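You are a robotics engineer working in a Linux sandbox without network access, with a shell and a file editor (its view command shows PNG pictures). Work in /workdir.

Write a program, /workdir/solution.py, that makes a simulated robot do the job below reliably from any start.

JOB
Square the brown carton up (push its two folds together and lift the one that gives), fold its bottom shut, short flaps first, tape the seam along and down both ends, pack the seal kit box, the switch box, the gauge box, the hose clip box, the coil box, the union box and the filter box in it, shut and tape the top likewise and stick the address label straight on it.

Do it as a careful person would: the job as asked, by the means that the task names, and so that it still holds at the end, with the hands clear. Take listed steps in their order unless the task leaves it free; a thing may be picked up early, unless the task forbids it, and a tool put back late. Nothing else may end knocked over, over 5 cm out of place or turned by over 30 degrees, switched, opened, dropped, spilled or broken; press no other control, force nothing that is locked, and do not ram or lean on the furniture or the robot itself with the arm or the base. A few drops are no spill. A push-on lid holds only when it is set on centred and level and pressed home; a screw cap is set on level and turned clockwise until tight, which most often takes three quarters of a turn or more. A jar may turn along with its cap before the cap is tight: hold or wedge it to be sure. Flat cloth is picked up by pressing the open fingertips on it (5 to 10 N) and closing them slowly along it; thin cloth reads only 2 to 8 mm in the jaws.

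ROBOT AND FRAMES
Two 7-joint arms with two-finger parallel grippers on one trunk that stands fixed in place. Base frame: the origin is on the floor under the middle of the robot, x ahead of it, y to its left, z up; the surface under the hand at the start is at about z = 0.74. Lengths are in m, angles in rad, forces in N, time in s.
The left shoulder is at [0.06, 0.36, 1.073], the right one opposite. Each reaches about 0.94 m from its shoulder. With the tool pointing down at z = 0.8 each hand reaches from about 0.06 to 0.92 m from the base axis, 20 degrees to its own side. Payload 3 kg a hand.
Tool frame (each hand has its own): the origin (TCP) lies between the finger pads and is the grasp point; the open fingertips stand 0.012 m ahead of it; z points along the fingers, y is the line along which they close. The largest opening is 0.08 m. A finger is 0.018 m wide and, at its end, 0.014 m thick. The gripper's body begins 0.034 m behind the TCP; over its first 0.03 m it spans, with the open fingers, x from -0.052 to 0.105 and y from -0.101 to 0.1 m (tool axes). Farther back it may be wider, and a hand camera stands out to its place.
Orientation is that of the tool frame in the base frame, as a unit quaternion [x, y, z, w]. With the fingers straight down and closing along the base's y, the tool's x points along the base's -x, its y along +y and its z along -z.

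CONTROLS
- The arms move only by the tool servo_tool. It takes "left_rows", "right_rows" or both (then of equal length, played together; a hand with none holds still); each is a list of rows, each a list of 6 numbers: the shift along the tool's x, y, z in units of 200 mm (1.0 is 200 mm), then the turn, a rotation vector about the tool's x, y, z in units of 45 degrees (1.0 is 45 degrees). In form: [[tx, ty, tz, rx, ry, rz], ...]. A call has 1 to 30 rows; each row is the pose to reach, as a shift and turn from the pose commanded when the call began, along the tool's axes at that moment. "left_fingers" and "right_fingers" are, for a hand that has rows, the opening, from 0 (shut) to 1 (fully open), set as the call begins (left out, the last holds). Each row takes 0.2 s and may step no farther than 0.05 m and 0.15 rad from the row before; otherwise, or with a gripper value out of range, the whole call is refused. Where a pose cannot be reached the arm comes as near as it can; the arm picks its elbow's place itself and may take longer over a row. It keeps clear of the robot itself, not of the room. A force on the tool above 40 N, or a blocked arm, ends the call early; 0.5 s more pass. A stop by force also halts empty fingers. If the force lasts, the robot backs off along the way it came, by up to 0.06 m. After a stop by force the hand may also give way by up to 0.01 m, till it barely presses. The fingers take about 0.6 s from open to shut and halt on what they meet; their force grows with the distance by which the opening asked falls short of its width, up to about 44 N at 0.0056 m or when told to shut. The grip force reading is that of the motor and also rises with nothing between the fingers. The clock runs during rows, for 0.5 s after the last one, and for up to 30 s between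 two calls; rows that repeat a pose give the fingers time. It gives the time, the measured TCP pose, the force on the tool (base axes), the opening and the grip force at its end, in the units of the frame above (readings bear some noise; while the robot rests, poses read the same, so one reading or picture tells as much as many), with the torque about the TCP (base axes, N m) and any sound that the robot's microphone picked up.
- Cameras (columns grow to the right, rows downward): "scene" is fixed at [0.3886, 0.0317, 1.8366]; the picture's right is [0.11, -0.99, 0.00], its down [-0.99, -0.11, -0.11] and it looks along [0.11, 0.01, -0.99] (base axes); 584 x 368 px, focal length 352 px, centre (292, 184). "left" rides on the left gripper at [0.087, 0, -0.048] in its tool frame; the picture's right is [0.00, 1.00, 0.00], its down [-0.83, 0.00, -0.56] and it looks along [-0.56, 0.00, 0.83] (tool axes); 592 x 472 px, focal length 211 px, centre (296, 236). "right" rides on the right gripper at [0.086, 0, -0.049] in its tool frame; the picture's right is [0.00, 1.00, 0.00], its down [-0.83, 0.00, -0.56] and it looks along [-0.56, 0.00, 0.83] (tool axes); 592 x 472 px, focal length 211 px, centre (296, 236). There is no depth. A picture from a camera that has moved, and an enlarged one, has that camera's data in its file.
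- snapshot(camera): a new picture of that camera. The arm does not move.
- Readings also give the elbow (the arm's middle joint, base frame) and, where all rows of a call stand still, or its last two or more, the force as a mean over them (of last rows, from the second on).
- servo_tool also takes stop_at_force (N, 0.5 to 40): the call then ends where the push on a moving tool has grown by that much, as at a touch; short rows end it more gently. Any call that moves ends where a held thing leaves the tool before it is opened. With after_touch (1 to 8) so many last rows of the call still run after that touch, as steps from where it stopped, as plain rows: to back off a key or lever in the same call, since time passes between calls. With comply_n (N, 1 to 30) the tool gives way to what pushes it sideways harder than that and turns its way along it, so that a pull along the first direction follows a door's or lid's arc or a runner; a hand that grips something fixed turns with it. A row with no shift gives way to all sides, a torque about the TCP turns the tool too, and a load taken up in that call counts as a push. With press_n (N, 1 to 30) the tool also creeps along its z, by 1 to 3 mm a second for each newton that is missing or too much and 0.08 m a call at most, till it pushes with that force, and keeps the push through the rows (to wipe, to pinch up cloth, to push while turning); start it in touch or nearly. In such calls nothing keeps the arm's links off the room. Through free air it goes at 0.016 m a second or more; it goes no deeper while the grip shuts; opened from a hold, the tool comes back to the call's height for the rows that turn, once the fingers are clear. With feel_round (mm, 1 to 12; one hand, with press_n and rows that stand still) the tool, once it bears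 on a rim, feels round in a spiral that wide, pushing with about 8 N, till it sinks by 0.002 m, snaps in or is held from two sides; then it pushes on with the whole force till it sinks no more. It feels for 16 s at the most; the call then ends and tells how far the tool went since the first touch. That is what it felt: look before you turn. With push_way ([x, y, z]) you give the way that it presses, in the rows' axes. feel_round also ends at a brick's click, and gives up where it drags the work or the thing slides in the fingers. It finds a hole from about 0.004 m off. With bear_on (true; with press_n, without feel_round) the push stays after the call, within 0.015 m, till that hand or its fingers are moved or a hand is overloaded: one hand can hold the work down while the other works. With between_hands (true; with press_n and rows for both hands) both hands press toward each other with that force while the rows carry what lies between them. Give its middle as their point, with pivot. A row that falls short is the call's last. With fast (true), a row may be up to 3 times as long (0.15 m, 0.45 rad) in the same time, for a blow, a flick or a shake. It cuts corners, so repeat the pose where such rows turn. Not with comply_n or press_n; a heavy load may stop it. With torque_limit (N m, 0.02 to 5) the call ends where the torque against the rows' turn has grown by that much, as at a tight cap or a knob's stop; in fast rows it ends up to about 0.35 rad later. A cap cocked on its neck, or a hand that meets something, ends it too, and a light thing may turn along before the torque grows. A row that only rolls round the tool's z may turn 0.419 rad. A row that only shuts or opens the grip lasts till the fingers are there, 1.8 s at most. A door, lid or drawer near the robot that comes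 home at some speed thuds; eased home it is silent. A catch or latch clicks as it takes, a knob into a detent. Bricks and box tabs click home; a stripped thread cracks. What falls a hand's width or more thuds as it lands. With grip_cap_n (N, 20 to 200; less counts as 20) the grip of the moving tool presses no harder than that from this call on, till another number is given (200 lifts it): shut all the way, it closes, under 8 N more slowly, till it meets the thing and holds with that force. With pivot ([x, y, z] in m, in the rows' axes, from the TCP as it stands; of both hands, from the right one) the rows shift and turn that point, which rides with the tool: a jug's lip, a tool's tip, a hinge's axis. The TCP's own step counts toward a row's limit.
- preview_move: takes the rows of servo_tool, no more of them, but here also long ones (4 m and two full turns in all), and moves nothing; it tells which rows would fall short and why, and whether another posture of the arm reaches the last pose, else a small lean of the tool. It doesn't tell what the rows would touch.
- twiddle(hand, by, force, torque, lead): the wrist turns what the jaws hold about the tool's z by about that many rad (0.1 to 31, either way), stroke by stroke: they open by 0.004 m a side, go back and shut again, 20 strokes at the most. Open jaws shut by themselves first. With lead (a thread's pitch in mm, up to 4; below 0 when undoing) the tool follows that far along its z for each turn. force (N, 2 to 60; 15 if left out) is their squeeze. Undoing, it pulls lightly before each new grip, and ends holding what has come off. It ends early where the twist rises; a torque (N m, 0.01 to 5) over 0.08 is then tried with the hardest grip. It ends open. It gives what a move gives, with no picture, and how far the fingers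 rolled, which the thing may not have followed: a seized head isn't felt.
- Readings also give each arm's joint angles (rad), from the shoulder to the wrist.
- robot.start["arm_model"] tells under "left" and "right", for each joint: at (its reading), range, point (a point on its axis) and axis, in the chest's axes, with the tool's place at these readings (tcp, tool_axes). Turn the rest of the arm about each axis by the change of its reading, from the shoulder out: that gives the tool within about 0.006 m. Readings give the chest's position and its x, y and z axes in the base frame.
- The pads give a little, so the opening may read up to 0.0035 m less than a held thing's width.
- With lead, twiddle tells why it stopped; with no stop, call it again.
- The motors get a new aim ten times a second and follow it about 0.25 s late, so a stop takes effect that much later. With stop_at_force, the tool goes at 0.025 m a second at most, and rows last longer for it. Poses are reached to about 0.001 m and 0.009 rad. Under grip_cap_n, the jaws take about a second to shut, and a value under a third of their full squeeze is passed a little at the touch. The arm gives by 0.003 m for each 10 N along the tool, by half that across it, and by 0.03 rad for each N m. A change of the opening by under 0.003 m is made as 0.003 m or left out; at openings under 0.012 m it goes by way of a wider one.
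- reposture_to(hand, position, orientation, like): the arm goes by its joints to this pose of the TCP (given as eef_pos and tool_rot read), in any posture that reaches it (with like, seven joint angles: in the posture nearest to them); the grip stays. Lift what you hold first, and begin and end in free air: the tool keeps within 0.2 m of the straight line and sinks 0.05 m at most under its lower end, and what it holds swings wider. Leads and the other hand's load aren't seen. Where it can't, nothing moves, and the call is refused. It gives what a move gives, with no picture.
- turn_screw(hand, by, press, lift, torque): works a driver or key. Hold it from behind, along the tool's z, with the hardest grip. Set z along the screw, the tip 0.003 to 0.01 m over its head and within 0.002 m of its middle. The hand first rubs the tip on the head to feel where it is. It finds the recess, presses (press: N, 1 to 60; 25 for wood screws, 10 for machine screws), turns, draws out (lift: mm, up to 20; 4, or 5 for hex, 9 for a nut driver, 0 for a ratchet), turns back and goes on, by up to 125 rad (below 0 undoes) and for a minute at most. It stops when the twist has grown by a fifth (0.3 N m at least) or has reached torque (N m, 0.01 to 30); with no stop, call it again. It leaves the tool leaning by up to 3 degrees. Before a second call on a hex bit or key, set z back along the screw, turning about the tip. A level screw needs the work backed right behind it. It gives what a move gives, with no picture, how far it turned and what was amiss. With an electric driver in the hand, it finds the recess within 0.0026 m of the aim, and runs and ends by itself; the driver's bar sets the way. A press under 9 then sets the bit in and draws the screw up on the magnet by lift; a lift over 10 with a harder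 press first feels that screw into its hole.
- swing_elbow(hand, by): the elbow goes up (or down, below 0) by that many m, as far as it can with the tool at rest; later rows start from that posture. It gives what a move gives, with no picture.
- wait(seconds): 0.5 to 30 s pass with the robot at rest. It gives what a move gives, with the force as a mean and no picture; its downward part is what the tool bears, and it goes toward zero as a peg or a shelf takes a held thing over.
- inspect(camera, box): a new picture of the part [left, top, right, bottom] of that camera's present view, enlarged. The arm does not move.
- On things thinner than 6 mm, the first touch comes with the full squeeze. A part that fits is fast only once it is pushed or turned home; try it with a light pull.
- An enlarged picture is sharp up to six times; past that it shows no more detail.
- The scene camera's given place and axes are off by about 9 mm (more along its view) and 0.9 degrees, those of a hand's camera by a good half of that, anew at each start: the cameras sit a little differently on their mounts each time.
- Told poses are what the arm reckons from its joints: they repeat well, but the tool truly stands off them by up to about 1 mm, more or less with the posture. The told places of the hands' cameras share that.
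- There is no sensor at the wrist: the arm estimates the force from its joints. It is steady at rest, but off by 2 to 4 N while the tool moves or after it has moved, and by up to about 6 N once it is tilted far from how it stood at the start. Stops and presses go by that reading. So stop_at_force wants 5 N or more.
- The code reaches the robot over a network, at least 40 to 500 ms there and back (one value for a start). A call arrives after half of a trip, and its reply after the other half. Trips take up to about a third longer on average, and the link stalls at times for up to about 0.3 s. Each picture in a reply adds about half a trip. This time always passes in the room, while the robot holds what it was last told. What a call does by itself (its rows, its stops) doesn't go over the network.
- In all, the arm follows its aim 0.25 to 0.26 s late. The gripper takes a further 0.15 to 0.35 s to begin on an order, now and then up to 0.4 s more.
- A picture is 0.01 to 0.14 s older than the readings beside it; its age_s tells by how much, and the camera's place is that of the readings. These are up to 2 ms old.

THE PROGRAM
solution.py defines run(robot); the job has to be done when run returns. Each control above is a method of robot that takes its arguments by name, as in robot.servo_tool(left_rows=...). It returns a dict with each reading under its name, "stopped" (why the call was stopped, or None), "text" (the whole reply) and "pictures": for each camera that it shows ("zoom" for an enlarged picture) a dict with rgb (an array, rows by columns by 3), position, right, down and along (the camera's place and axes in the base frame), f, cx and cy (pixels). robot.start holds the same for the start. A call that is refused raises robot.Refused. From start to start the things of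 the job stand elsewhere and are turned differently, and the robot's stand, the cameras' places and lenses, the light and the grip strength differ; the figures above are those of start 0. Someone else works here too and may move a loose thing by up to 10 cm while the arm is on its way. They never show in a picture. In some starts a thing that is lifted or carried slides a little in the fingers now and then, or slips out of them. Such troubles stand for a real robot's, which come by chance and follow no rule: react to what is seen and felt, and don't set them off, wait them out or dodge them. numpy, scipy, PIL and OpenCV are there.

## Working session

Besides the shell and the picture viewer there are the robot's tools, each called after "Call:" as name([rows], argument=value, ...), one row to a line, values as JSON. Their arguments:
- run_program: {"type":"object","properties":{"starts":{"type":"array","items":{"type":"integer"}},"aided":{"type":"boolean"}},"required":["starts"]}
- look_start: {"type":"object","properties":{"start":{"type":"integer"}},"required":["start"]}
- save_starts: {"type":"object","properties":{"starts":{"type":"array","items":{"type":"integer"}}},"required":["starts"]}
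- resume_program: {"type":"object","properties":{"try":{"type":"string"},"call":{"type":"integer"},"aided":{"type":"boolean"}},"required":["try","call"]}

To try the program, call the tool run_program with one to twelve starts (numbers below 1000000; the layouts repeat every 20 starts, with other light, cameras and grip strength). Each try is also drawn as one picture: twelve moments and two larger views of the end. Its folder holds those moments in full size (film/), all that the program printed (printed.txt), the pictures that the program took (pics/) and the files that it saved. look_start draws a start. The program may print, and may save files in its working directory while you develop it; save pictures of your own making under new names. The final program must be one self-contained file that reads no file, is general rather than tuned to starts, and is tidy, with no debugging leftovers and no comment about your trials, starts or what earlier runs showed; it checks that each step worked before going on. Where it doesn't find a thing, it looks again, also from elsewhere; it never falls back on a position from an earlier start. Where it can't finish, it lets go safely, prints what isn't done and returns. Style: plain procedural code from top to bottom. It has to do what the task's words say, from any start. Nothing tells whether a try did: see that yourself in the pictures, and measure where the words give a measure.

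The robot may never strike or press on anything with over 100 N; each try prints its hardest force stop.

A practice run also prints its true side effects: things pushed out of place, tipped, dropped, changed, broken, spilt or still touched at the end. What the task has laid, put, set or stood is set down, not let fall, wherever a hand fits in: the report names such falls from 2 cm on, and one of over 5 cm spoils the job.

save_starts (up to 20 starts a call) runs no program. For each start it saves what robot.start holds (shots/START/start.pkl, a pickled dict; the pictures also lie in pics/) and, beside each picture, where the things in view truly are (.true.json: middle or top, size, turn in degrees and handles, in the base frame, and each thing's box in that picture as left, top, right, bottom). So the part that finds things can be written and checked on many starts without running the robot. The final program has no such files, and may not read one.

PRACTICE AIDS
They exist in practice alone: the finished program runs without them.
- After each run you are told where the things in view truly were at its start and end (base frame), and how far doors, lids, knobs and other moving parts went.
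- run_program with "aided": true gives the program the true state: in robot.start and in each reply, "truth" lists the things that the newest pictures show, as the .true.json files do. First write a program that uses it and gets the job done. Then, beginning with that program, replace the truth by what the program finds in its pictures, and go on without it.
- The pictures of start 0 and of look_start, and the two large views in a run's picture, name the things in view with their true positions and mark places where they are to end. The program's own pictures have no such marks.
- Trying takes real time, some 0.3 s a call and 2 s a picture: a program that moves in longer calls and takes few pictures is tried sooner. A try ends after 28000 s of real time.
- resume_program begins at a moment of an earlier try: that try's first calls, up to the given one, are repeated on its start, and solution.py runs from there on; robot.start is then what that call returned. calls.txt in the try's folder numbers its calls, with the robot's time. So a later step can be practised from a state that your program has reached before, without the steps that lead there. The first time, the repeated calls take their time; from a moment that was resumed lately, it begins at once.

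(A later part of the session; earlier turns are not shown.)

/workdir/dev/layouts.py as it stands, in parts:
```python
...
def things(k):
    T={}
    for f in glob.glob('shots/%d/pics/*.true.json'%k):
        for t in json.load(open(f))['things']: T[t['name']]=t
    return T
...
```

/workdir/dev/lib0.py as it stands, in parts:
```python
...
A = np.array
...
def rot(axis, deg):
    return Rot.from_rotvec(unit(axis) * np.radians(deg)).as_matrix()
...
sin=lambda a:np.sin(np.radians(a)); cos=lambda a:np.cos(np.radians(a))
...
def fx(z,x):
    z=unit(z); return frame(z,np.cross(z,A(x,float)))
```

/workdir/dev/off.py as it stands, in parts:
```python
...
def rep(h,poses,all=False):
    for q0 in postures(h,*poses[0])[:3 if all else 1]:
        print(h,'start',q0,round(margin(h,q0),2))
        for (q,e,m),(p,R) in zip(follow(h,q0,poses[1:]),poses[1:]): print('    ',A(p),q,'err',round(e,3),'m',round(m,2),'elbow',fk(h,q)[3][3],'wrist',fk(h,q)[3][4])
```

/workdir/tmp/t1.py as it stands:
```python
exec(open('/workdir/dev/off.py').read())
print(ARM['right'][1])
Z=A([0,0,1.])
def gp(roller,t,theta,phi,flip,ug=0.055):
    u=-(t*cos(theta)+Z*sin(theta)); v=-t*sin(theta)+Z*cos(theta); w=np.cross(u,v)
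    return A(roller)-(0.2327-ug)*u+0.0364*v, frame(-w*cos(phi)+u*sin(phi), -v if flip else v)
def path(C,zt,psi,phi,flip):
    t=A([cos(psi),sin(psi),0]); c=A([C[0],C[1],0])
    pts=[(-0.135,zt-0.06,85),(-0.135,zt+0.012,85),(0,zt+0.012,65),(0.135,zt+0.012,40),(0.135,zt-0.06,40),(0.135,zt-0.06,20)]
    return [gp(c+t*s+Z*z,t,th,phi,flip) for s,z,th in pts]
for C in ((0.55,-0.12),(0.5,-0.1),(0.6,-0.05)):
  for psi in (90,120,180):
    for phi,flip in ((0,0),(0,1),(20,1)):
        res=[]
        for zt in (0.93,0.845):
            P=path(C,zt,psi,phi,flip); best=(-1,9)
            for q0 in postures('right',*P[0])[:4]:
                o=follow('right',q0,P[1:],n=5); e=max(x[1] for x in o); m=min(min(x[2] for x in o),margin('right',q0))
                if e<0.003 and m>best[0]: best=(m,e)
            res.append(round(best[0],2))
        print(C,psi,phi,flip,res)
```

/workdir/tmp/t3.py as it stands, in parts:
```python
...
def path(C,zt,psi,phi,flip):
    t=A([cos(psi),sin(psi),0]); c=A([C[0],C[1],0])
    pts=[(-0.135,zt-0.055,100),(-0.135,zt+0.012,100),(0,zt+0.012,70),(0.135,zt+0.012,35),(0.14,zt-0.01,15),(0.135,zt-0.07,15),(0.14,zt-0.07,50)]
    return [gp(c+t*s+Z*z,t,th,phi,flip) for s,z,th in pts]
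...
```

```bash
cd /workdir; cat dev/steps.py dev/loc.py dev/p13.py; cat dev/mk.sh
```

```text
Z=A([0,0,1.])
def square(c,yaw,goal):
    """c front wall centre, goal = (x,y) of the squared sleeve's front wall centre"""
    RX = frame([0,0,-1],[1,0,0])
    def place(a,P):
        k=np.clip((a-15)/55,0,1)
        Q=rot(Z,(yaw+90)*(1-k)); o=A([c[0],c[1],0])*(1-k)+A([goal[0],goal[1],0])*k
        return o+Q@P[0],Q@P[1]
    # local: origin front wall centre; left fold y=+0.12; right fold y=-0.12-0.17cos(a)
    def right(a, pre, tilt=0):
        R = rot([1,0,0],-tilt)@DOWN
        q = A([0, -0.12-0.17*cos(a)+pre*0.00043-0.0035*sin(a), 0.7495+0.17*(sin(a)-sin(2))])
        return place(a,(q-R@A([0,0.0125,0.0055]), R))
    def left(a, pre):
        p = A([0,0.129-pre*0.00043,0.7526+0.001*min(1,max(0,(a-10)/10))])
        if a>48:
            s=0.066
            q=lambda a:A([0,-s*cos(a)+0.0035*sin(a),s*sin(a)+0.0035*cos(a)])
            p=p+q(a)-q(48)
        return place(a,(p,RX))
    up=lambda P,h:(P[0]+[0,0,h],P[1])
    move({'left':up(left(2,-8),0.07),'right':up(right(2,-8),0.07)},{'left':0,'right':0})
    move({'left':up(left(2,-8),0.008),'right':up(right(2,-8),0.008)},step=0.02)
    move({'left':left(2,-8),'right':right(2,-8)},step=0.002)
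    move({'left':left(2,25),'right':right(2,25)},step=0.003); cs('sq')
    pre=lambda a:np.interp(a,[2,10,20,40],[25,25,8,3])
    for a0,a1 in [(2,10),(10,20),(20,45),(45,65),(65,86)]:
        aa=np.linspace(a0,a1,7)[1:]
        play({'left':[left(a,pre(a)) for a in aa],'right':[right(a,pre(a)) for a in aa]}); cs(a1)
    move({'right':right(86,3,20)},turn=0.08)
    def body(a,tilt,down):
        R=rot([1,0,0],-tilt)@DOWN
        return place(a,(A([0, -0.12-0.17*cos(86)+0.0895+0.17*(cos(86)-cos(a)), 0.747+0.17*sin(a)-down])-R@A([0,0.095,-0.034]),R))
    move({'right':body(86,28,0.013)},step=0.003,turn=0.04); cs('press')
    go('left', S['cmd']['left'][0]+[0,0.04,0.06]);go('left', S['cmd']['left'][0]+[0,0.17,0.2]); cs('left away')
    tl=lambda a:np.interp(a,[100,125],[28,35]); dn=lambda a:np.interp(a,[100,140],[0.013,0.005])
    for a0,a1 in [(86,115),(115,133)]:
        play({'right':[body(a,tl(a),dn(a)) for a in np.linspace(a0,a1,9)[1:]]}); cs(a1)
    note(S['robot'].wait(seconds=20))
    play({'right':[body(a,35,0.003) for a in np.linspace(133,88.5,25)[1:]]}); cs('back')
    go('right', S['cmd']['right'][0]+[0,0,0.02],step=0.005)
    go('right', S['cmd']['right'][0]+[0,-0.08,0.1]); cs('free')
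def clamp(C,a,half):
    Q=rot([0,1,0],a)
    return {'left':(C+[0,half+0.012,0],Q@fx([0,-1,0],[0,0,1])),'right':(C-[0,half+0.012,0],Q@fx([0,1,0],[0,0,1]))}
def stand(c,goal):
    C=A([c[0],c[1]-0.003,0.873])
    for h,P in clamp(C+[0,0,0.15],-20,0.2).items(): jump(h,*P)
    move(clamp(C,-20,0.15),{'left':0.05,'right':0.05}); cs('pre')
    move(clamp(C,-20,0.130),step=0.01)
    move(clamp(C,-20,0.1205),step=0.002); cs('squeeze')
    G=A([goal[0]+0.045,goal[1],0])
    move(clamp(C+[0,0,0.04],-20,0.1205),step=0.01); cs('lift')
    move(clamp(G+Z*0.98,-20,0.1205),step=0.02)
    move(clamp(G+Z*0.96,70,0.1205),turn=0.1); cs('turned')
    move(clamp(G+Z*0.888,70,0.1205),step=0.02); cs('low')
    move(clamp(G+Z*0.875,70,0.1205),step=0.002); cs('down')
    move(clamp(G+Z*0.875,70,0.15),step=0.005); cs('free')
    move(clamp(G+Z*1.05,70,0.2))
def shortpose(C,zh,sg,b,s,gap=0.0,tau=45,off=0.028):
    d=A([0,-sg*sin(b),cos(b)]); n=A([0,sg*cos(b),sin(b)])
    R=fx([0,-sg*sin(tau),-cos(tau)],[-1,0,0])
    h=0.012*abs(n@R[:,2])+0.0115*abs(n@R[:,1])
    return A([C[0]+off,C[1]+sg*0.12,zh])+s*d+(0.0035+h+gap)*n,R
def shorts(C,zh,bs,gap=0.0):
    s=lambda b:np.interp(b,[45,90,135],[0.06,0.05,0.04])
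    return play({h:[shortpose(C,zh,sg,b,s(b),gap) for b in bs] for h,sg in(('left',1),('right',-1))})
def longpose(C,zh,sg,b,s,gap=0.0,off=0.0):
    d=A([-sg*sin(b),0,cos(b)]); n=A([sg*cos(b),0,sin(b)])
    tau=45 if sg>0 else 25
    R=frame([-sg*sin(tau),0,-cos(tau)],[0,1,0])
    h=0.011*abs(n@R[:,2])+0.008*abs(n@R[:,0])
    return A([C[0]+sg*0.0853,C[1]+off,zh])+s*d+(0.0035+h+gap)*n,R
def longs(C,zh,bs,gap=0.0):
    s=lambda b:np.interp(b,[45,90],[0.068,0.05])
    return play({h:[longpose(C,zh,sg,b,s(b),gap,0.02*sg) for b in bs] for h,sg in(('left',1),('right',-1))})
def spin(C,ztip):
    def P(a,dz=0):
        Q=rot(Z,a); return A([C[0],C[1],ztip-0.012+dz])+Q@A([-0.087,0,0]),Q@frame([0,0,-1],[1,0,0])
    go('right',*P(0,0.06),w=0.04); go('right',*P(0),step=0.02); go('right',w=0); go('right')
    cs('pinched')
    play({'right':[P(a) for a in np.linspace(0,90,19)[1:]]}); cs('spun')
    go('right',w=0.04); go('right',*P(90,0.06)); cs('free')
def sidepose(C,half,zh,sg,b,s,gap=0.0,tau=45,off=0.0):
    d=A([0,-sg*sin(b),cos(b)]); n=A([0,sg*cos(b),sin(b)])
    R=fx([0,-sg*sin(tau),-cos(tau)],[-1,0,0])
    h=0.012*abs(n@R[:,2])+0.0115*abs(n@R[:,1])
    return A([C[0]+off,C[1]+sg*half,zh])+s*d+(0.0035+h+gap)*n,R
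def longs(C,zh,bs,gap=0.0):
    s=lambda b:np.interp(b,[45,90],[0.062,0.05])
    return play({h:[sidepose(C,0.0853,zh,sg,b,s(b),gap) for b in bs] for h,sg in(('left',1),('right',-1))})
L=lambda a,b,n:np.linspace(a,b,n+1)[1:]
def cpose():
    T=truth()
    for a,b in (('front wall','back wall'),('left wall','right wall'),('front bottom flap','back bottom flap')):
        if 'brown carton '+a in T and 'brown carton '+b in T: return (A(T['brown carton '+a]['centre'])+A(T['brown carton '+b]['centre']))/2
    return A(T['brown carton inside']['top'])
def holdpose(C,zh,dz,e=0.0,tau=35):
    return A([C[0],C[1]+e,zh+0.0136+dz]),fx([0,-sin(tau),-cos(tau)],[0,-1,0])
def close_long(C,zh):
    p,R=holdpose(C,zh,0.13,-0.02); jump('left',p,R); go('left',w=0.08)
    go('left',*holdpose(C,zh,0.045,-0.015),step=0.015); cs('A mid')
    go('left',*holdpose(C,zh,-0.004,0),step=0.005); cs('A down'); snap('left','f0')
    off=0.07
    s=lambda b:np.interp(b,[45,90],[0.062,0.05])
    B=lambda b,gap=0,dz=0:sidepose(C,0.0853,zh+dz,-1,b,s(b),gap,off=off)
    go('right',*B(0,0.05,0.06),w=0); go('right',*B(0,0.03)); go('right',*B(0,0.008))
    for a,b in[(-4,20),(20,45),(45,70),(70,91)]:
        r=play({'right':[B(x) for x in L(a,b,6)]}); cs(b)
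        if r['stopped']: return
    snap('left','f1'); snap('scene','f2')
def drag(C,D,ztip,h='left'):
    P=lambda c,dz=0:(A([c[0],c[1]+0.087,ztip-0.012+dz]),DOWN)
    jump(h,*P(C,0.08)); go(h,w=0.04); go(h,*P(C),step=0.02); go(h,w=0); go(h)
    go(h,*P(D),step=0.01); go(h,w=0.04); go(h,*P(D,0.08)); cs('dragged')
def fold_longs(C,zh):
    move({h:sidepose(C,0.0853,zh+0.1,sg,0,0.062,0.06) for h,sg in(('left',1),('right',-1))},{'left':0,'right':0})
    longs(C,zh,[0],0.03); longs(C,zh,[0],0.008)
    for a,b in[(-4,20),(20,45),(45,70),(70,92)]:
        r=longs(C,zh,L(a,b,6)); cs(b)
        if r['stopped']: return
    note(S['robot'].wait(seconds=15)); cs('held')
    longs(C,zh,L(92,30,12)); cs('back')
    move({h:sidepose(C,0.0853,zh+0.1,sg,0,0.062,0.06) for h,sg in(('left',1),('right',-1))}); cs('free')
def pick_gun(H,yaw):
    u=A([cos(yaw),sin(yaw),0]); R=rot(Z,yaw)@DOWN
    G=A(H)+0.055*u+[0,0,-0.002]
    go('right',G+[0,0,0.3],R,0.045); go('right',G+[0,0,0.02]); go('right',G,step=0.004)
    go('right',G,w=0); go('right',G); hb('right','shut')
    go('right',G+[0,0,0.05],step=0.01); go('right',G+[0,0,0.36]); hb('right','up')
def gs(tag):
    r=S['r']; T=truth(); c=T.get('brown carton inside')
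    s=' '.join(''.join(w[0] for w in n.split()[2:]) + '=%.0f' % t['now'] for n, t in sorted(T.items()) if 'now' in t and 'bottom' in n or 'back wall' in n)
    print(tag,'t=%.0f'%r['t'],'STOP' if r['stopped'] else '','L',r['left_ft_force'],'R',r['right_ft_force'],r['right_wrist_torque'],c and (c['top'],c['yaw']),s,[v for k, v in r.items() if 'sound' in k] or '',[n for n in T if 'tape' in n and 'gun' not in n] or '')
def sidehold(C,zt,dx,dz,tau=22):
    return A([C[0]+dx,C[1]+0.074,zt+0.0135+dz]),fx([0,-sin(tau),-cos(tau)],[0,1,0])
def tour(C,z,tag,views=((1,0.6),(-1,0.6))):
    for k,(sg,w) in enumerate(views):
        P=A([C[0]+sg*0.12,C[1],z])
        p,R=look_pose(P,[-sg*w,-0.6,-0.6],0.22,[1,0,0]); 
        go('left',[S['cmd']['left'][0][0],C[1]+0.15,1.1]); jump('left',p,R)
        pic=snap('left'); zoom_at('left',pic,P,110,'%s%d'%(tag,k))
def tour(C,z,tag):
    h='left'
    go(h,[0.55,C[1]+0.2,1.12])
    P=A([C[0]+0.12,C[1],z]); jump(h,A([C[0]+0.13,C[1],z+0.09]),rot(Z,170)@DOWN if 0 else rot(Z,-170)@DOWN)
    pic=snap(h); zoom_at(h,pic,P,110,tag+'0')
    go(h,[0.55,C[1]+0.1,1.15])
    P=A([C[0]-0.12,C[1],z]); jump(h,A([C[0]-0.17,C[1],z+0.09]),DOWN)
    pic=snap(h); zoom_at(h,pic,P,110,tag+'1')
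    go(h,[C[0],C[1],z+0.2]); pic=snap(h,tag+'2')
def peek(h,cam,P,name,half=110):
    best=None; al=unit(A(P)-cam); d=np.linalg.norm(A(P)-cam); q0=S['r'][h+'_joint angles']
    y0=unit(np.cross(al,Z+[0.01,0,0]))
    for roll in range(0,360,30):
        p,R=look_pose(P,al,d,rot(al,roll)@y0)
        if p[2]<cam[2]-0.07: continue
        for qq in (q0,[0.3,0.3,0,2,0,1.2,-0.8]):
            q,e=ik(h,p,R,qq,it=40)
            sc=min(margin(h,q),0.4)-R[2,2]*0.3
            if e<0.002 and (best is None or sc>best[0]): best=(sc,p,R,q)
    if best is None: print('no peek',cam); return
    try: repost(h,*best[1:])
    except Exception as e: print('refused',cam); return
    pic=snap(h); zoom_at(h,pic,P,half,name)
def tour(C,z,tag):
    h='left'; C=A([C[0],C[1],z])
    go(h,[0.55,C[1]+0.2,1.12]); peek(h,C+[0.2,0.14,0.12],C+[0.12,0,0],tag+'0',80)
    go(h,[0.55,C[1]+0.2,1.15]); peek(h,C+[-0.26,0.05,0.12],C+[-0.12,0,0],tag+'1')
    go(h,[0.5,C[1]+0.1,1.15]); peek(h,C+[-0.05,0.05,0.25],C,tag+'2',140)
def put_gun(H,yaw):
    u=A([cos(yaw),sin(yaw),0]); R=rot(Z,yaw)@DOWN
    G=A(H)+0.055*u+[0,0,-0.002]
    go('right',G+[0,0,0.36],R); go('right',G+[0,0,0.04]); hb('right','low')
    go('right',G-[0,0,0.003],step=0.004,stop_at_force=8); hb('right','down')
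    go('right',w=0.045); go('right',G+[0,0,0.3]); tprint('gun')
K={}
def setc(C,yaw): K['C']=A([C[0],C[1],0.]); K['yaw']=yaw
def W(p,R):
    Q=rot(Z,K['yaw']); return K['C']+Q@A(p,float),Q@R
def measure():
    snap('scene'); T=truth(); t=T['brown carton inside']
    w={n[13:]:A(v['centre']) for n,v in T.items() if n.endswith('wall')}; w['front wall']=A(T['brown carton']['centre']) if 'brown carton' in T else None
    y=t['yaw']; y=K['yaw']+(y-K['yaw']+90)%180-90
    rack=[v['now'] for n,v in T.items() if n.endswith('back wall')]+[180-v['now'] for n,v in T.items() if n.endswith('left wall') or n.endswith('right wall')]
    c=A(t['top']); a=t['yaw']
    if rack:
        d=0.0853*sin(rack[0]-90)
        print('   rack',rack[0])
    setc(c,y); print('   carton',K['C'],K['yaw'],t['top'][2],{k:v is not None and np.round(rot(Z,-y)@(v-K['C']),4).tolist() for k,v in w.items()})
def turn_to(h,sg,ztip,D,yaw):
    """pinch the long flap on side sg"""
    R=fx([0,0,-1],[-1,0,0])
    P=lambda dz=0:W([0,sg*0.087,ztip-0.012+dz],R)
    jump(h,*P(0.08)); go(h,w=0.04); go(h,*P(),step=0.02); go(h,w=0); go(h)
    C0,y0=K['C'],K['yaw']; path=[]
    n=int(abs(yaw-y0)/5)+int(np.linalg.norm(A(D)-C0[:2])/0.015)+1
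    for k in L(0,1,n):
        setc(C0[:2]*(1-k)+A(D)*k,y0*(1-k)+yaw*k); path.append(P())
    play({h:path}); go(h,w=0.04); go(h,*P(0.08)); cs('turned')
def lflap(zh,sg,b,s,gap=0.0,dz=0.0,tau=45,off=0.0):
    return W(*sidepose([0,0],0.0853,zh+dz,sg,b,s,gap,tau,off))
BOTH=(('left',1),('right',-1))
def fold_longs(zh):
    s=lambda b:np.interp(b,[45,90],[0.062,0.05])
    F=lambda bs,gap=0.0:play({h:[lflap(zh,sg,b,s(b),gap) for b in bs] for h,sg in BOTH})
    move({h:lflap(zh,sg,0,0.062,0.06,0.1) for h,sg in BOTH},{'left':0,'right':0})
    F([0],0.03); F([0],0.008)
    for a,b in[(-4,20),(20,45),(45,70),(70,92)]:
        r=F(L(a,b,6)); cs(b)
        if r['stopped']: return
    note(S['robot'].wait(seconds=10)); cs('held')
    F(L(92,30,8)); cs('back')
    move({h:lflap(zh,sg,0,0.062,0.06,0.1) for h,sg in BOTH}); cs('free')
def tape(zt,look=False):
    r=0.0115; E=0.1235+r
    G=lambda x,z,th:W(*gunpose([x,0,z],[-1,0,0],th))
    hold=lambda dz:W([-0.07,0,zt+0.012+dz],DOWN)
    jump('left',*hold(0.1)); go('left',w=0.08); go('left',*hold(0.04)); go('left',*hold(-0.008),step=0.005); gs('hold')
    go('right',*G(E+0.03,zt+0.05,100)); go('right',*G(E+0.015,zt-0.055,105),step=0.02); gs('pre')
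    go('right',*G(E-0.008,zt-0.055,105),step=0.004); gs('press')
    go('right',*G(E-0.008,zt-0.008,105),step=0.006); gs('up')
    go('right',*G(E-0.004,zt+r+0.006,100),step=0.004); gs('up3')
    go('right',*G(0.114,zt+r+0.004,90),step=0.004); gs('over')
    go('right',*G(0.114,zt+r,85),step=0.002); gs('down')
    go('right',*G(0.03,zt+r,80),step=0.008); gs('top')
    go('left',*hold(0.04),step=0.01)
    sh=lambda dz:W(*sidehold([0,0],zt,0.02,dz))
    go('left',*W([-0.07,0.13,zt+0.08],DOWN)); jump('left',*W(*sidehold([0,0.06],zt,0.02,0.06))); go('left',*sh(0.02),w=0.06); go('left',*sh(-0.009),step=0.003); gs('side')
    go('right',*G(-0.04,zt+r,70),step=0.008); gs('top3')
    go('right',*G(-0.116,zt+r-0.001,45),step=0.008,turn=0.05); gs('top4')
    go('right',*G(-E-0.014,zt+r+0.002,30),step=0.005); gs('beyond')
    go('right',*G(-E-0.014,zt-0.014,12),step=0.005); gs('below')
    x=-E+0.001
    go('right',*G(x,zt-0.014,12),step=0.003); gs('in')
    go('right',*G(x,zt-0.04,12),step=0.005); gs('dn1')
    go('right',*G(x,zt-0.075,12),step=0.005); gs('dn2')
    for th in (24,36,44,52):
        go('right',*G(x-0.003*(th-12)/40,zt-0.075,th),turn=0.05); gs(th)
    go('right',*G(-E-0.03,zt-0.075,50),step=0.005); gs('off')
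    go('right',*G(-E-0.04,zt+0.05,70),step=0.02); gs('off')
    go('left',*sh(0.06),step=0.01); gs('free')
def run(robot):
    begin(robot); load_arms(robot.start)
    setc((0.557,-0.12),0)
    turn_to('left',1,1.005,(0.53,-0.14),30); measure()
    fold_longs(0.9265); measure()
    pick_gun([0.487,-0.578,0.769],5)
    tape(0.930)
    go('left',S['cmd']['left'][0]+[0,0.15,0.1])
    go('right',S['cmd']['right'][0]+[0.15,-0.15,0.0])
    put_gun([0.487,-0.578,0.769],5)
    peek('right',W([-0.26,-0.05,1.05],DOWN)[0],W([-0.12,0,0.89],DOWN)[0],'a0',90)
    peek('left',W([0.22,0.1,1.03],DOWN)[0],W([0.12,0,0.89],DOWN)[0],'a1',90)
cd /workdir; cat dev/lib0.py dev/kinlib.py dev/steps.py dev/loc.py dev/$1.py > solution.py
```

```bash
cd /workdir; cat dev/p14.py; cat dev/off.py; cat dev/layouts.py; tail -30 runs/042_start15/calls.txt; ls runs/042_start15 runs/042_start15/pics | head -60; cat runs/042_start15/printed.txt | tail -60
```

```text
def run(robot):
    begin(robot); load_arms(robot.start)
    N=A([0.487,-0.478,0.769])+0.19*A([cos(5),sin(5),0])+[0,-0.02,0]
    for k,(al,ya) in enumerate([([0,0,-1],[0,1,0]),([0,0.7,-0.7],[-1,0,0]),([0,-0.6,-0.8],[1,0,0]),([-0.5,0,-0.85],[0,-1,0])]):
        p,R=look_pose(N,al,0.2,ya)
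        try:
            jump('right',p,R)
        except Exception as e:
            print(e); continue
        pic=snap('right'); zoom_at('right',pic,N,90,'g%d'%k)
exec(open('/workdir/dev/lib0.py').read()); exec(open('/workdir/dev/kinlib.py').read())
load_arms(pickle.load(open('/workdir/shots/6/start.pkl','rb')))
np.set_printoptions(precision=2,suppress=True,linewidth=170)
def rep(h,poses,all=False):
    for q0 in postures(h,*poses[0])[:3 if all else 1]:
        print(h,'start',q0,round(margin(h,q0),2))
        for (q,e,m),(p,R) in zip(follow(h,q0,poses[1:]),poses[1:]): print('    ',A(p),q,'err',round(e,3),'m',round(m,2),'elbow',fk(h,q)[3][3],'wrist',fk(h,q)[3][4])
import json,glob,numpy as np,cv2
def things(k):
    T={}
    for f in glob.glob('shots/%d/pics/*.true.json'%k):
        for t in json.load(open(f))['things']: T[t['name']]=t
    return T
if __name__=='__main__':
  tiles=[]
  for k in range(20):
    T=things(k); im=np.full((300,440,3),255,np.uint8)
    P=lambda x,y:(int((0.6-y)*330),int((1.05-x)*330))
    def rect(c,s,yaw,col,fill=False):
        a=np.radians(yaw);u=np.array([np.cos(a),np.sin(a)]);v=np.array([-u[1],u[0]])
        pts=np.array([P(*(np.array(c[:2])+i*u*s[0]/2+j*v*s[1]/2)) for i,j in[(1,1),(1,-1),(-1,-1),(-1,1)]])
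        cv2.fillPoly(im,[pts],col) if fill else cv2.polylines(im,[pts],True,col,1)
    for x in np.arange(0.2,1.05,0.1): cv2.line(im,P(x,0.6),P(x,-0.75),(225,225,225) if abs(x-.5)>.01 else (150,150,150))
    for y in np.arange(-0.7,0.61,0.1): cv2.line(im,P(0.1,y),P(1.05,y),(225,225,225) if abs(y)>.01 else (150,150,150))
    c=T.get('brown carton')
    if c:
        a=np.radians(c['yaw']);u=np.array([np.cos(a),np.sin(a)])
        rect(np.array(c['centre'][:2])+0.085*u,[0.41,0.27],c['yaw'],(60,120,180))
    for n,t in T.items():
        if n.endswith('box'): rect(t['centre'],t['size'],t['yaw'],(0,140,0),True)
        if n in('address label','label feeder'): rect(t['centre'],t['size'],t['yaw'],(0,0,0))
        if 'gun' in n: rect(t['centre'],t['size'],t['yaw'],(200,0,0))
    cv2.putText(im,str(k),(5,20),0,0.7,(0,0,255),2); tiles.append(im)
    print(k,c and (c['centre'][:2],c['yaw']),[(n[:5],T[n]['centre'][:2],T[n]['yaw']) for n in ('address label','blue tape gun') if n in T],sum(n.endswith('box') for n in T),[n for n in T if not n.endswith('box') and 'carton' not in n and n not in('address label','blue tape gun','label feeder')])
  cv2.imwrite('/tmp/m.png',np.vstack([np.hstack(tiles[i:i+4]) for i in range(0,20,4)]))
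129 339.6 s reposture_to
130 341.1 s servo_tool
131 343.6 s servo_tool
132 347.4 s servo_tool
133 352.0 s servo_tool
134 355.6 s servo_tool
135 359.6 s servo_tool
136 361.3 s servo_tool
137 363.1 s servo_tool
138 365.1 s servo_tool
139 366.7 s servo_tool
140 368.4 s servo_tool
141 369.7 s servo_tool
142 370.9 s servo_tool
143 372.9 s servo_tool
144 375.2 s servo_tool
145 377.2 s servo_tool
146 378.9 s servo_tool
147 380.7 s servo_tool
148 384.1 s servo_tool
149 386.3 s servo_tool
150 389.1 s servo_tool
151 390.5 s servo_tool
152 392.6 s servo_tool
153 394.7 s reposture_to
154 394.7 s snapshot
155 394.8 s inspect
156 397.5 s reposture_to
157 397.6 s snapshot
158 397.7 s inspect
runs/042_start15:
a0.pkl
a0.png
a1.pkl
a1.png
calls.txt
film
film.png
pics
printed.txt
solution.py

runs/042_start15/pics:
118_left.json
118_left.png
127_scene.json
127_scene.png
139_scene.json
139_scene.png
191_right.json
191_right.png
192_zoom.json
192_zoom.png
194_left.json
194_left.png
195_zoom.json
195_zoom.png
  jump left [ 0.557 -0.033  1.073] [[0.68, 0.26, -0.02, 1.72, 0.0, 1.16, 0.67]]
turned t=265  L [0.2, 1.7, -0.5] R [-0.8, 1.5, -0.7] ([0.57, -0.217, 0.876], 30.0, 90) bbf=-0 btf=0 bw=92 fbf=0 ftf=1 lbf=89 ltf=-0 lw=88 rbf=90 rw=88 
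   rack 92.3
   carton [ 0.526 -0.142  0.   ] 30.0 0.921 {'back wall': [0.0061, 0.0865, 0.876], 'right wall': [0.125, 0.0006, 0.876], 'left wall': [-0.1183, -0.001, 0.876], 'front wall': [0.0006, -0.087, 0.876]}
20 t=272  L [-3.4, 8.2, -3.0] R [2.6, -9.1, -1.3] ([0.573, -0.223, 0.884], 30.0, 91) bbf=16 btf=0 bw=92 fbf=21 ftf=1 lbf=89 ltf=-0 lw=88 rbf=90 rtf=0 rw=88 
45 t=274  L [-4.1, 6.9, -1.5] R [4.0, -8.0, 0.2] ([0.573, -0.224, 0.876], 30.0, 89) bbf=39 btf=0 bw=92 fbf=47 ftf=1 lbf=89 ltf=-0 lw=88 rbf=90 rtf=0 rw=88 
70 t=276  L [-4.1, 5.1, 4.6] R [3.5, -7.7, 1.9] ([0.573, -0.223, 0.876], 30.0, 90) bbf=62 btf=1 bw=92 fbf=67 ftf=2 lbf=89 ltf=-0 lw=88 rbf=90 rtf=0 rw=88 
92 t=277  L [-7.5, 11.9, 4.2] R [3.4, -11.1, 6.3] ([0.574, -0.223, 0.876], 30.0, 90) bbf=87 btf=1 bw=92 fbf=87 ftf=2 lbf=90 ltf=-0 lw=88 rbf=90 rtf=0 rw=88 
held t=288  L [-7.2, 11.6, 3.1] R [3.8, -11.0, 5.1] ([0.574, -0.223, 0.876], 30.0, 90) bbf=88 btf=1 bw=92 fbf=88 ftf=2 lbf=90 ltf=-0 lw=88 rbf=90 rtf=0 rw=88 
back t=290  L [0.5, 1.0, -0.3] R [-2.7, 0.4, -2.7] ([0.573, -0.223, 0.876], 30.0, 90) bbf=52 btf=1 bw=92 fbf=52 ftf=1 lbf=89 ltf=-0 lw=88 rbf=90 rtf=0 rw=88 
free t=292  L [-0.5, 1.5, -2.2] R [-0.7, -0.5, -1.3] ([0.573, -0.223, 0.876], 30.0, 90) bbf=52 btf=1 bw=92 fbf=52 ftf=1 lbf=89 ltf=-0 lw=88 rbf=90 rtf=0 rw=88 
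   rack 92.3
   carton [ 0.53  -0.148  0.   ] 30.0 0.921 {'back wall': [0.0075, 0.0869, 0.876], 'left wall': [-0.1182, 0.0013, 0.876], 'right wall': [0.1254, -0.0008, 0.876], 'front wall': [-0.0003, -0.0865, 0.876]}
shut t=300.0  [0.5409, -0.5741, 0.7673] F [-0.3, 0.8, -0.8] T [-0.07, -0.16, 0.09] w 0.022 g 39.4 
up t=304.0  [0.5408, -0.5745, 1.1263] F [0.2, 0.0, -6.3] T [-0.07, 0.36, 0.0] w 0.022 g 38.2 
  jump left [ 0.469 -0.183  1.042] [[1.08, 0.44, -0.19, 1.55, 0.09, 1.17, 1.4]]
hold t=312  L [0.7, 2.1, 11.1] R [-1.2, -0.1, -6.2] [-0.03, 0.25, 0.0] ([0.53, -0.148, 0.921], 30.0) bbf=90 bw=92 fbf=90 lbf=90 rbf=90  
pre t=318  L [0.3, 3.0, 11.6] R [-1.1, -1.4, -5.0] [0.19, 0.24, -0.16] ([0.53, -0.148, 0.921], 30.0) bbf=90 bw=92 fbf=90 lbf=90 rbf=90  
press t=320  L [0.0, 2.9, 10.4] R [6.2, 2.6, -5.5] [0.69, -0.7, -0.29] ([0.529, -0.148, 0.921], 30.0) bbf=90 bw=92 fbf=90 lbf=90 rbf=90  
up t=322  L [-1.0, 2.7, 10.8] R [4.1, 1.5, -7.0] [0.71, -0.59, -0.25] ([0.529, -0.148, 0.921], 30.0) bbf=90 bw=92 fbf=90 lbf=90 rbf=90  
up3 t=324  L [-0.2, 2.6, 10.5] R [-0.1, -1.8, -7.0] [0.23, 0.26, -0.2] ([0.529, -0.148, 0.921], 30.0) bbf=90 bw=92 fbf=90 lbf=90 rbf=90  
over t=327  L [-0.2, 2.5, 10.6] R [0.7, 0.3, -6.2] [0.38, 0.38, 0.03] ([0.53, -0.148, 0.921], 30.0) bbf=90 bw=92 fbf=90 lbf=90 rbf=90  
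down t=329  L [-0.1, 2.8, 10.6] R [1.9, -0.5, -0.5] [0.35, 0.36, -0.01] ([0.529, -0.148, 0.921], 30.0) bbf=90 bw=92 fbf=90 lbf=90 rbf=90  
  off right  [0.018  0.0095 0.0014] 0.02
top t=332  L [0.6, 2.2, 9.9] R [1.2, -0.3, 1.8] [0.35, 0.19, -0.04] ([0.529, -0.148, 0.921], 30.0) bbf=90 bw=92 fbf=90 lbf=90 rbf=90  
  jump left [ 0.48  -0.022  1.004] [[0.73, 0.02, 0.01, 2.36, 0.29, 0.41, -0.56]]
side t=344  L [-3.0, 1.4, 14.7] R [0.1, -1.9, 1.8] [0.02, 0.23, -0.16] ([0.53, -0.148, 0.921], 30.0) bbf=90 bw=92 fbf=90 lbf=90 rbf=90  
top3 t=347  L [-1.2, 0.7, 14.4] R [-0.1, -0.1, 2.1] [0.39, 0.05, -0.1] ([0.53, -0.148, 0.921], 30.0) bbf=90 bw=92 fbf=90 lbf=90 rbf=90  
top4 t=352  L [-1.3, 0.7, 13.9] R [-0.2, -1.0, -0.5] [0.25, -0.04, -0.13] ([0.53, -0.148, 0.921], 30.0) bbf=90 bw=92 fbf=90 lbf=90 rbf=90  
beyond t=356  L [-1.0, 0.2, 13.7] R [0.0, 0.3, -6.4] [0.06, 0.57, 0.01] ([0.53, -0.148, 0.921], 30.0) bbf=90 bw=92 fbf=90 lbf=90 rbf=90  
below t=360  L [-1.2, 0.2, 14.2] R [-0.4, 0.5, -4.7] [0.04, 0.4, 0.01] ([0.53, -0.148, 0.921], 30.0) bbf=90 bw=92 fbf=90 lbf=90 rbf=90  
in t=361  L [1.4, 1.1, 14.4] R [-8.1, -3.5, -4.6] [-0.22, 0.67, -0.49] ([0.531, -0.148, 0.921], 30.0) bbf=90 bw=92 fbf=90 lbf=90 rbf=90  
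dn1 t=363  L [1.0, 1.6, 14.7] R [-5.7, -2.6, -3.3] [-0.14, 0.52, -0.29] ([0.531, -0.147, 0.921], 30.0) bbf=90 bw=92 fbf=90 lbf=90 rbf=90  
dn2 t=365  L [1.2, 1.9, 14.6] R [-5.3, -3.1, -4.3] [-0.05, 0.61, -0.11] ([0.531, -0.147, 0.921], 30.0) bbf=90 bw=92 fbf=90 lbf=90 rbf=90  
24 t=367  L [0.4, 2.4, 15.1] R [-3.3, -3.1, -7.5] [0.03, 0.76, -0.28] ([0.532, -0.147, 0.921], 30.0) bbf=90 bw=92 fbf=90 lbf=90 rbf=90  
36 t=368  L [1.1, 1.7, 14.5] R [-3.0, -1.4, -7.4] [0.03, 0.6, -0.42] ([0.531, -0.147, 0.921], 30.0) bbf=90 bw=92 fbf=90 lbf=90 rbf=90  
44 t=370  L [1.4, 1.4, 14.1] R [-2.6, -2.3, -6.2] [0.03, 0.63, -0.42] ([0.531, -0.147, 0.921], 30.0) bbf=90 bw=92 fbf=90 lbf=90 rbf=90  
52 t=371  L [5.0, 4.3, 13.7] R [-9.9, -7.6, -2.6] [-0.2, 0.79, -0.8] ([0.535, -0.145, 0.921], 31.0) bbf=90 bw=92 fbf=90 lbf=90 rbf=90  
off t=373  L [4.8, 3.9, 13.9] R [1.4, -0.9, -5.5] [0.19, 0.49, 0.0] ([0.535, -0.145, 0.921], 31.0) bbf=90 bw=92 fbf=90 lbf=90 rbf=90  
off t=375  L [4.7, 4.7, 13.7] R [-0.9, -1.0, -7.4] [0.35, 0.39, -0.22] ([0.535, -0.145, 0.921], 31.0) bbf=90 bw=92 fbf=90 lbf=90 rbf=90  
free t=377  L [0.1, 2.6, -2.0] R [-1.0, -0.8, -7.1] [0.35, 0.36, -0.19] ([0.532, -0.145, 0.921], 31.0) bbf=90 bw=92 fbf=90 lbf=90 rbf=90  
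low t=386.3  [0.5422, -0.5732, 0.8048] F [-2.1, -0.2, -4.5] T [0.01, 0.09, 0.04] w 0.022 g 39.5 
  off right stopped in row 11 (right hand): the force on the tool changed by as much as [ 0.0014 -0.0001  0.0035] 0.005
down t=389.1 stopped in row 11 (right hand): the force on the tool change [0.5432, -0.5733, 0.7675] F [0.0, 0.4, -2.4] T [-0.14, 0.28, 0.09] w 0.022 g 39.5 
    {'name': 'blue tape gun', 'centre': [0.581, -0.553, 0.769], 'size': [0.307, 0.125, 0.058], 'yaw': 5.0, 'tilt': 0, 'foot_top_z': [0.74, 0.798], 'handles': [[0.49, -0.579, 0.769]]}
```

View /workdir/start0/pics/000_scene.png

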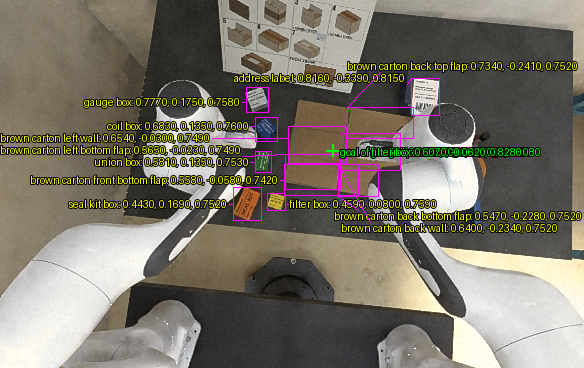

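```bash
cd /workdir
cat > tmp/t4.py <<'E'
exec(open('/workdir/dev/off.py').read())
Z=A([0,0,1.])
def cl(C,yaw,a,beta,sg,half=0.0888):
    R0=fx([0,-sg*cos(beta),-sin(beta)],[0,0,1])
    Q=rot(Z,yaw)@rot([0,1,0],a)
    return A(C)+Q@(A([0,sg*half,0])-R0@A([0,0,0.012])),Q@R0
for C in ((0.53,-0.14),(0.5,-0.22)):
 for beta in (20,):
  for h,sg in(('left',1),('right',-1)):
    print(C,beta)
    rep(h,[cl([*C,0.88],30,-45,beta,sg),cl([*C,0.95],15,0,beta,sg),cl([*C,0.87],0,45,beta,sg),cl([*C,0.88],0,-80,beta,sg,0.13),cl([*C,0.95],0,-40,beta,sg),cl([*C,0.81],0,10,beta,sg)])
E
python3 tmp/t4.py
```

```text
(0.53, -0.14) 20
(0.53, -0.14) 20
right start [-0.11  0.61 -0.    1.96  1.12  1.56 -0.29] 1.08
     [ 0.56 -0.24  0.95] [-0.09  0.36 -0.02  2.1   1.07  1.52  0.62] err 0.0 m 0.93 elbow [ 0.25 -0.38  1.34] wrist [ 0.55 -0.41  1.09]
     [ 0.53 -0.24  0.87] [-0.08  0.54 -0.06  2.11  1.14  1.55  1.25] err 0.0 m 0.82 elbow [ 0.29 -0.38  1.3 ] wrist [ 0.54 -0.43  1.  ]
     [ 0.53 -0.28  0.88] [-0.29  0.43  0.03  2.44  1.62  1.48 -1.14] err 0.0 m 0.59 elbow [ 0.26 -0.42  1.33] wrist [ 0.44 -0.46  0.98]
     [ 0.53 -0.24  0.95] [-0.15  0.14  0.03  2.49  1.53  1.28 -0.2 ] err 0.0 m 0.54 elbow [ 0.18 -0.38  1.37] wrist [ 0.44 -0.41  1.08]
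     [ 0.53 -0.24  0.81] [-0.11  0.58  0.    2.21  1.29  1.31  0.55] err 0.0 m 0.57 elbow [ 0.3  -0.39  1.29] wrist [ 0.51 -0.41  0.96]
(0.5, -0.22) 20
(0.5, -0.22) 20
right start [-0.25  0.58 -0.01  2.    0.99  1.63 -0.35] 1.03
     [ 0.53 -0.32  0.95] [-0.25  0.33 -0.03  2.14  0.94  1.61  0.56] err 0.0 m 0.89 elbow [ 0.23 -0.41  1.35] wrist [ 0.52 -0.49  1.1 ]
     [ 0.5  -0.32  0.87] [-0.24  0.52 -0.07  2.14  0.99  1.62  1.2 ] err 0.0 m 0.88 elbow [ 0.28 -0.42  1.31] wrist [ 0.52 -0.5   1.  ]
     [ 0.5  -0.36  0.88] [-0.51  0.43  0.02  2.43  1.41  1.54 -1.13] err 0.0 m 0.59 elbow [ 0.24 -0.46  1.33] wrist [ 0.41 -0.54  0.98]
     [ 0.5  -0.32  0.95] [-0.36  0.11  0.02  2.52  1.35  1.39 -0.22] err 0.0 m 0.51 elbow [ 0.17 -0.4   1.38] wrist [ 0.41 -0.49  1.08]
     [ 0.5  -0.32  0.81] [-0.29  0.56 -0.01  2.25  1.13  1.36  0.51] err 0.0 m 0.53 elbow [ 0.29 -0.43  1.3 ] wrist [ 0.48 -0.49  0.96]
```

```bash
cd /workdir; python3 dev/layouts.py >/dev/null; cat tmp/t3.py; python3 - <<'E'
import sys; sys.path.insert(0,'dev')
from layouts import things
import numpy as np
for k in range(20):
    T=things(k)
    b=[(n[:4],t['centre'][:2]) for n,t in T.items() if n.endswith('box')]
    d=[np.hypot(c[0]-0.06,c[1]-0.36) for n,c in b]
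    print(k,len(b),'maxreach %.2f'%max(d),'miny %.2f'%min(c[1] for n,c in b),'maxx %.2f'%max(c[0] for n,c in b))
print(things(15)['seal kit box'])
E
```

```text
exec(open('/workdir/tmp/t1.py').read().split('for C in')[0])
def path(C,zt,psi,phi,flip):
    t=A([cos(psi),sin(psi),0]); c=A([C[0],C[1],0])
    pts=[(-0.135,zt-0.055,100),(-0.135,zt+0.012,100),(0,zt+0.012,70),(0.135,zt+0.012,35),(0.14,zt-0.01,15),(0.135,zt-0.07,15),(0.14,zt-0.07,50)]
    return [gp(c+t*s+Z*z,t,th,phi,flip) for s,z,th in pts]
def score(C,psi,phi,flip,zt):
    P=path(C,zt,psi,phi,flip); best=-1
    for q0 in postures('right',*P[0])[:2]:
        o=follow('right',q0,P[1:],n=3); e=max(x[1] for x in o); m=min(min(x[2] for x in o),margin('right',q0))
        if e<0.003 and m>best: best=m
    return best
import sys
for psi,phi,flip in ((180,0,0),(195,0,0),(210,0,0),(180,-12,0),(90,0,0),(75,0,0),(105,0,0)):
    print('psi',psi,phi,flip)
    for x in (0.48,0.52,0.56,0.60,0.64):
        print('  x',x,[ '%5.2f'%min(score((x,y),psi,phi,flip,zt) for zt in (0.93,0.845)) for y in (-0.25,-0.18,-0.11,-0.04,0.03)],flush=True)
0 7 maxreach 0.74 miny 0.08 maxx 0.78
1 7 maxreach 0.64 miny 0.15 maxx 0.66
2 7 maxreach 0.84 miny -0.03 maxx 0.80
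3 7 maxreach 0.60 miny 0.06 maxx 0.64
4 7 maxreach 0.76 miny 0.07 maxx 0.79
5 7 maxreach 0.70 miny -0.01 maxx 0.68
6 7 maxreach 0.78 miny 0.03 maxx 0.78
7 7 maxreach 0.81 miny 0.03 maxx 0.81
8 7 maxreach 0.69 miny 0.13 maxx 0.71
9 7 maxreach 0.74 miny 0.05 maxx 0.77
10 7 maxreach 0.68 miny -0.04 maxx 0.65
11 7 maxreach 0.71 miny -0.04 maxx 0.65
12 7 maxreach 0.73 miny 0.12 maxx 0.77
13 7 maxreach 0.63 miny 0.13 maxx 0.64
14 7 maxreach 0.73 miny 0.23 maxx 0.78
15 7 maxreach 0.76 miny 0.02 maxx 0.74
16 7 maxreach 0.69 miny 0.08 maxx 0.70
17 7 maxreach 0.79 miny 0.11 maxx 0.82
18 7 maxreach 0.73 miny 0.08 maxx 0.73
19 7 maxreach 0.82 miny -0.05 maxx 0.77
{'name': 'seal kit box', 'centre': [0.443, 0.269, 0.752], 'size': [0.09, 0.052, 0.024], 'yaw': -68.0, 'tilt': 0, 'foot_top_z': [0.74, 0.764], 'box': [273, 17, 367, 114]}
```

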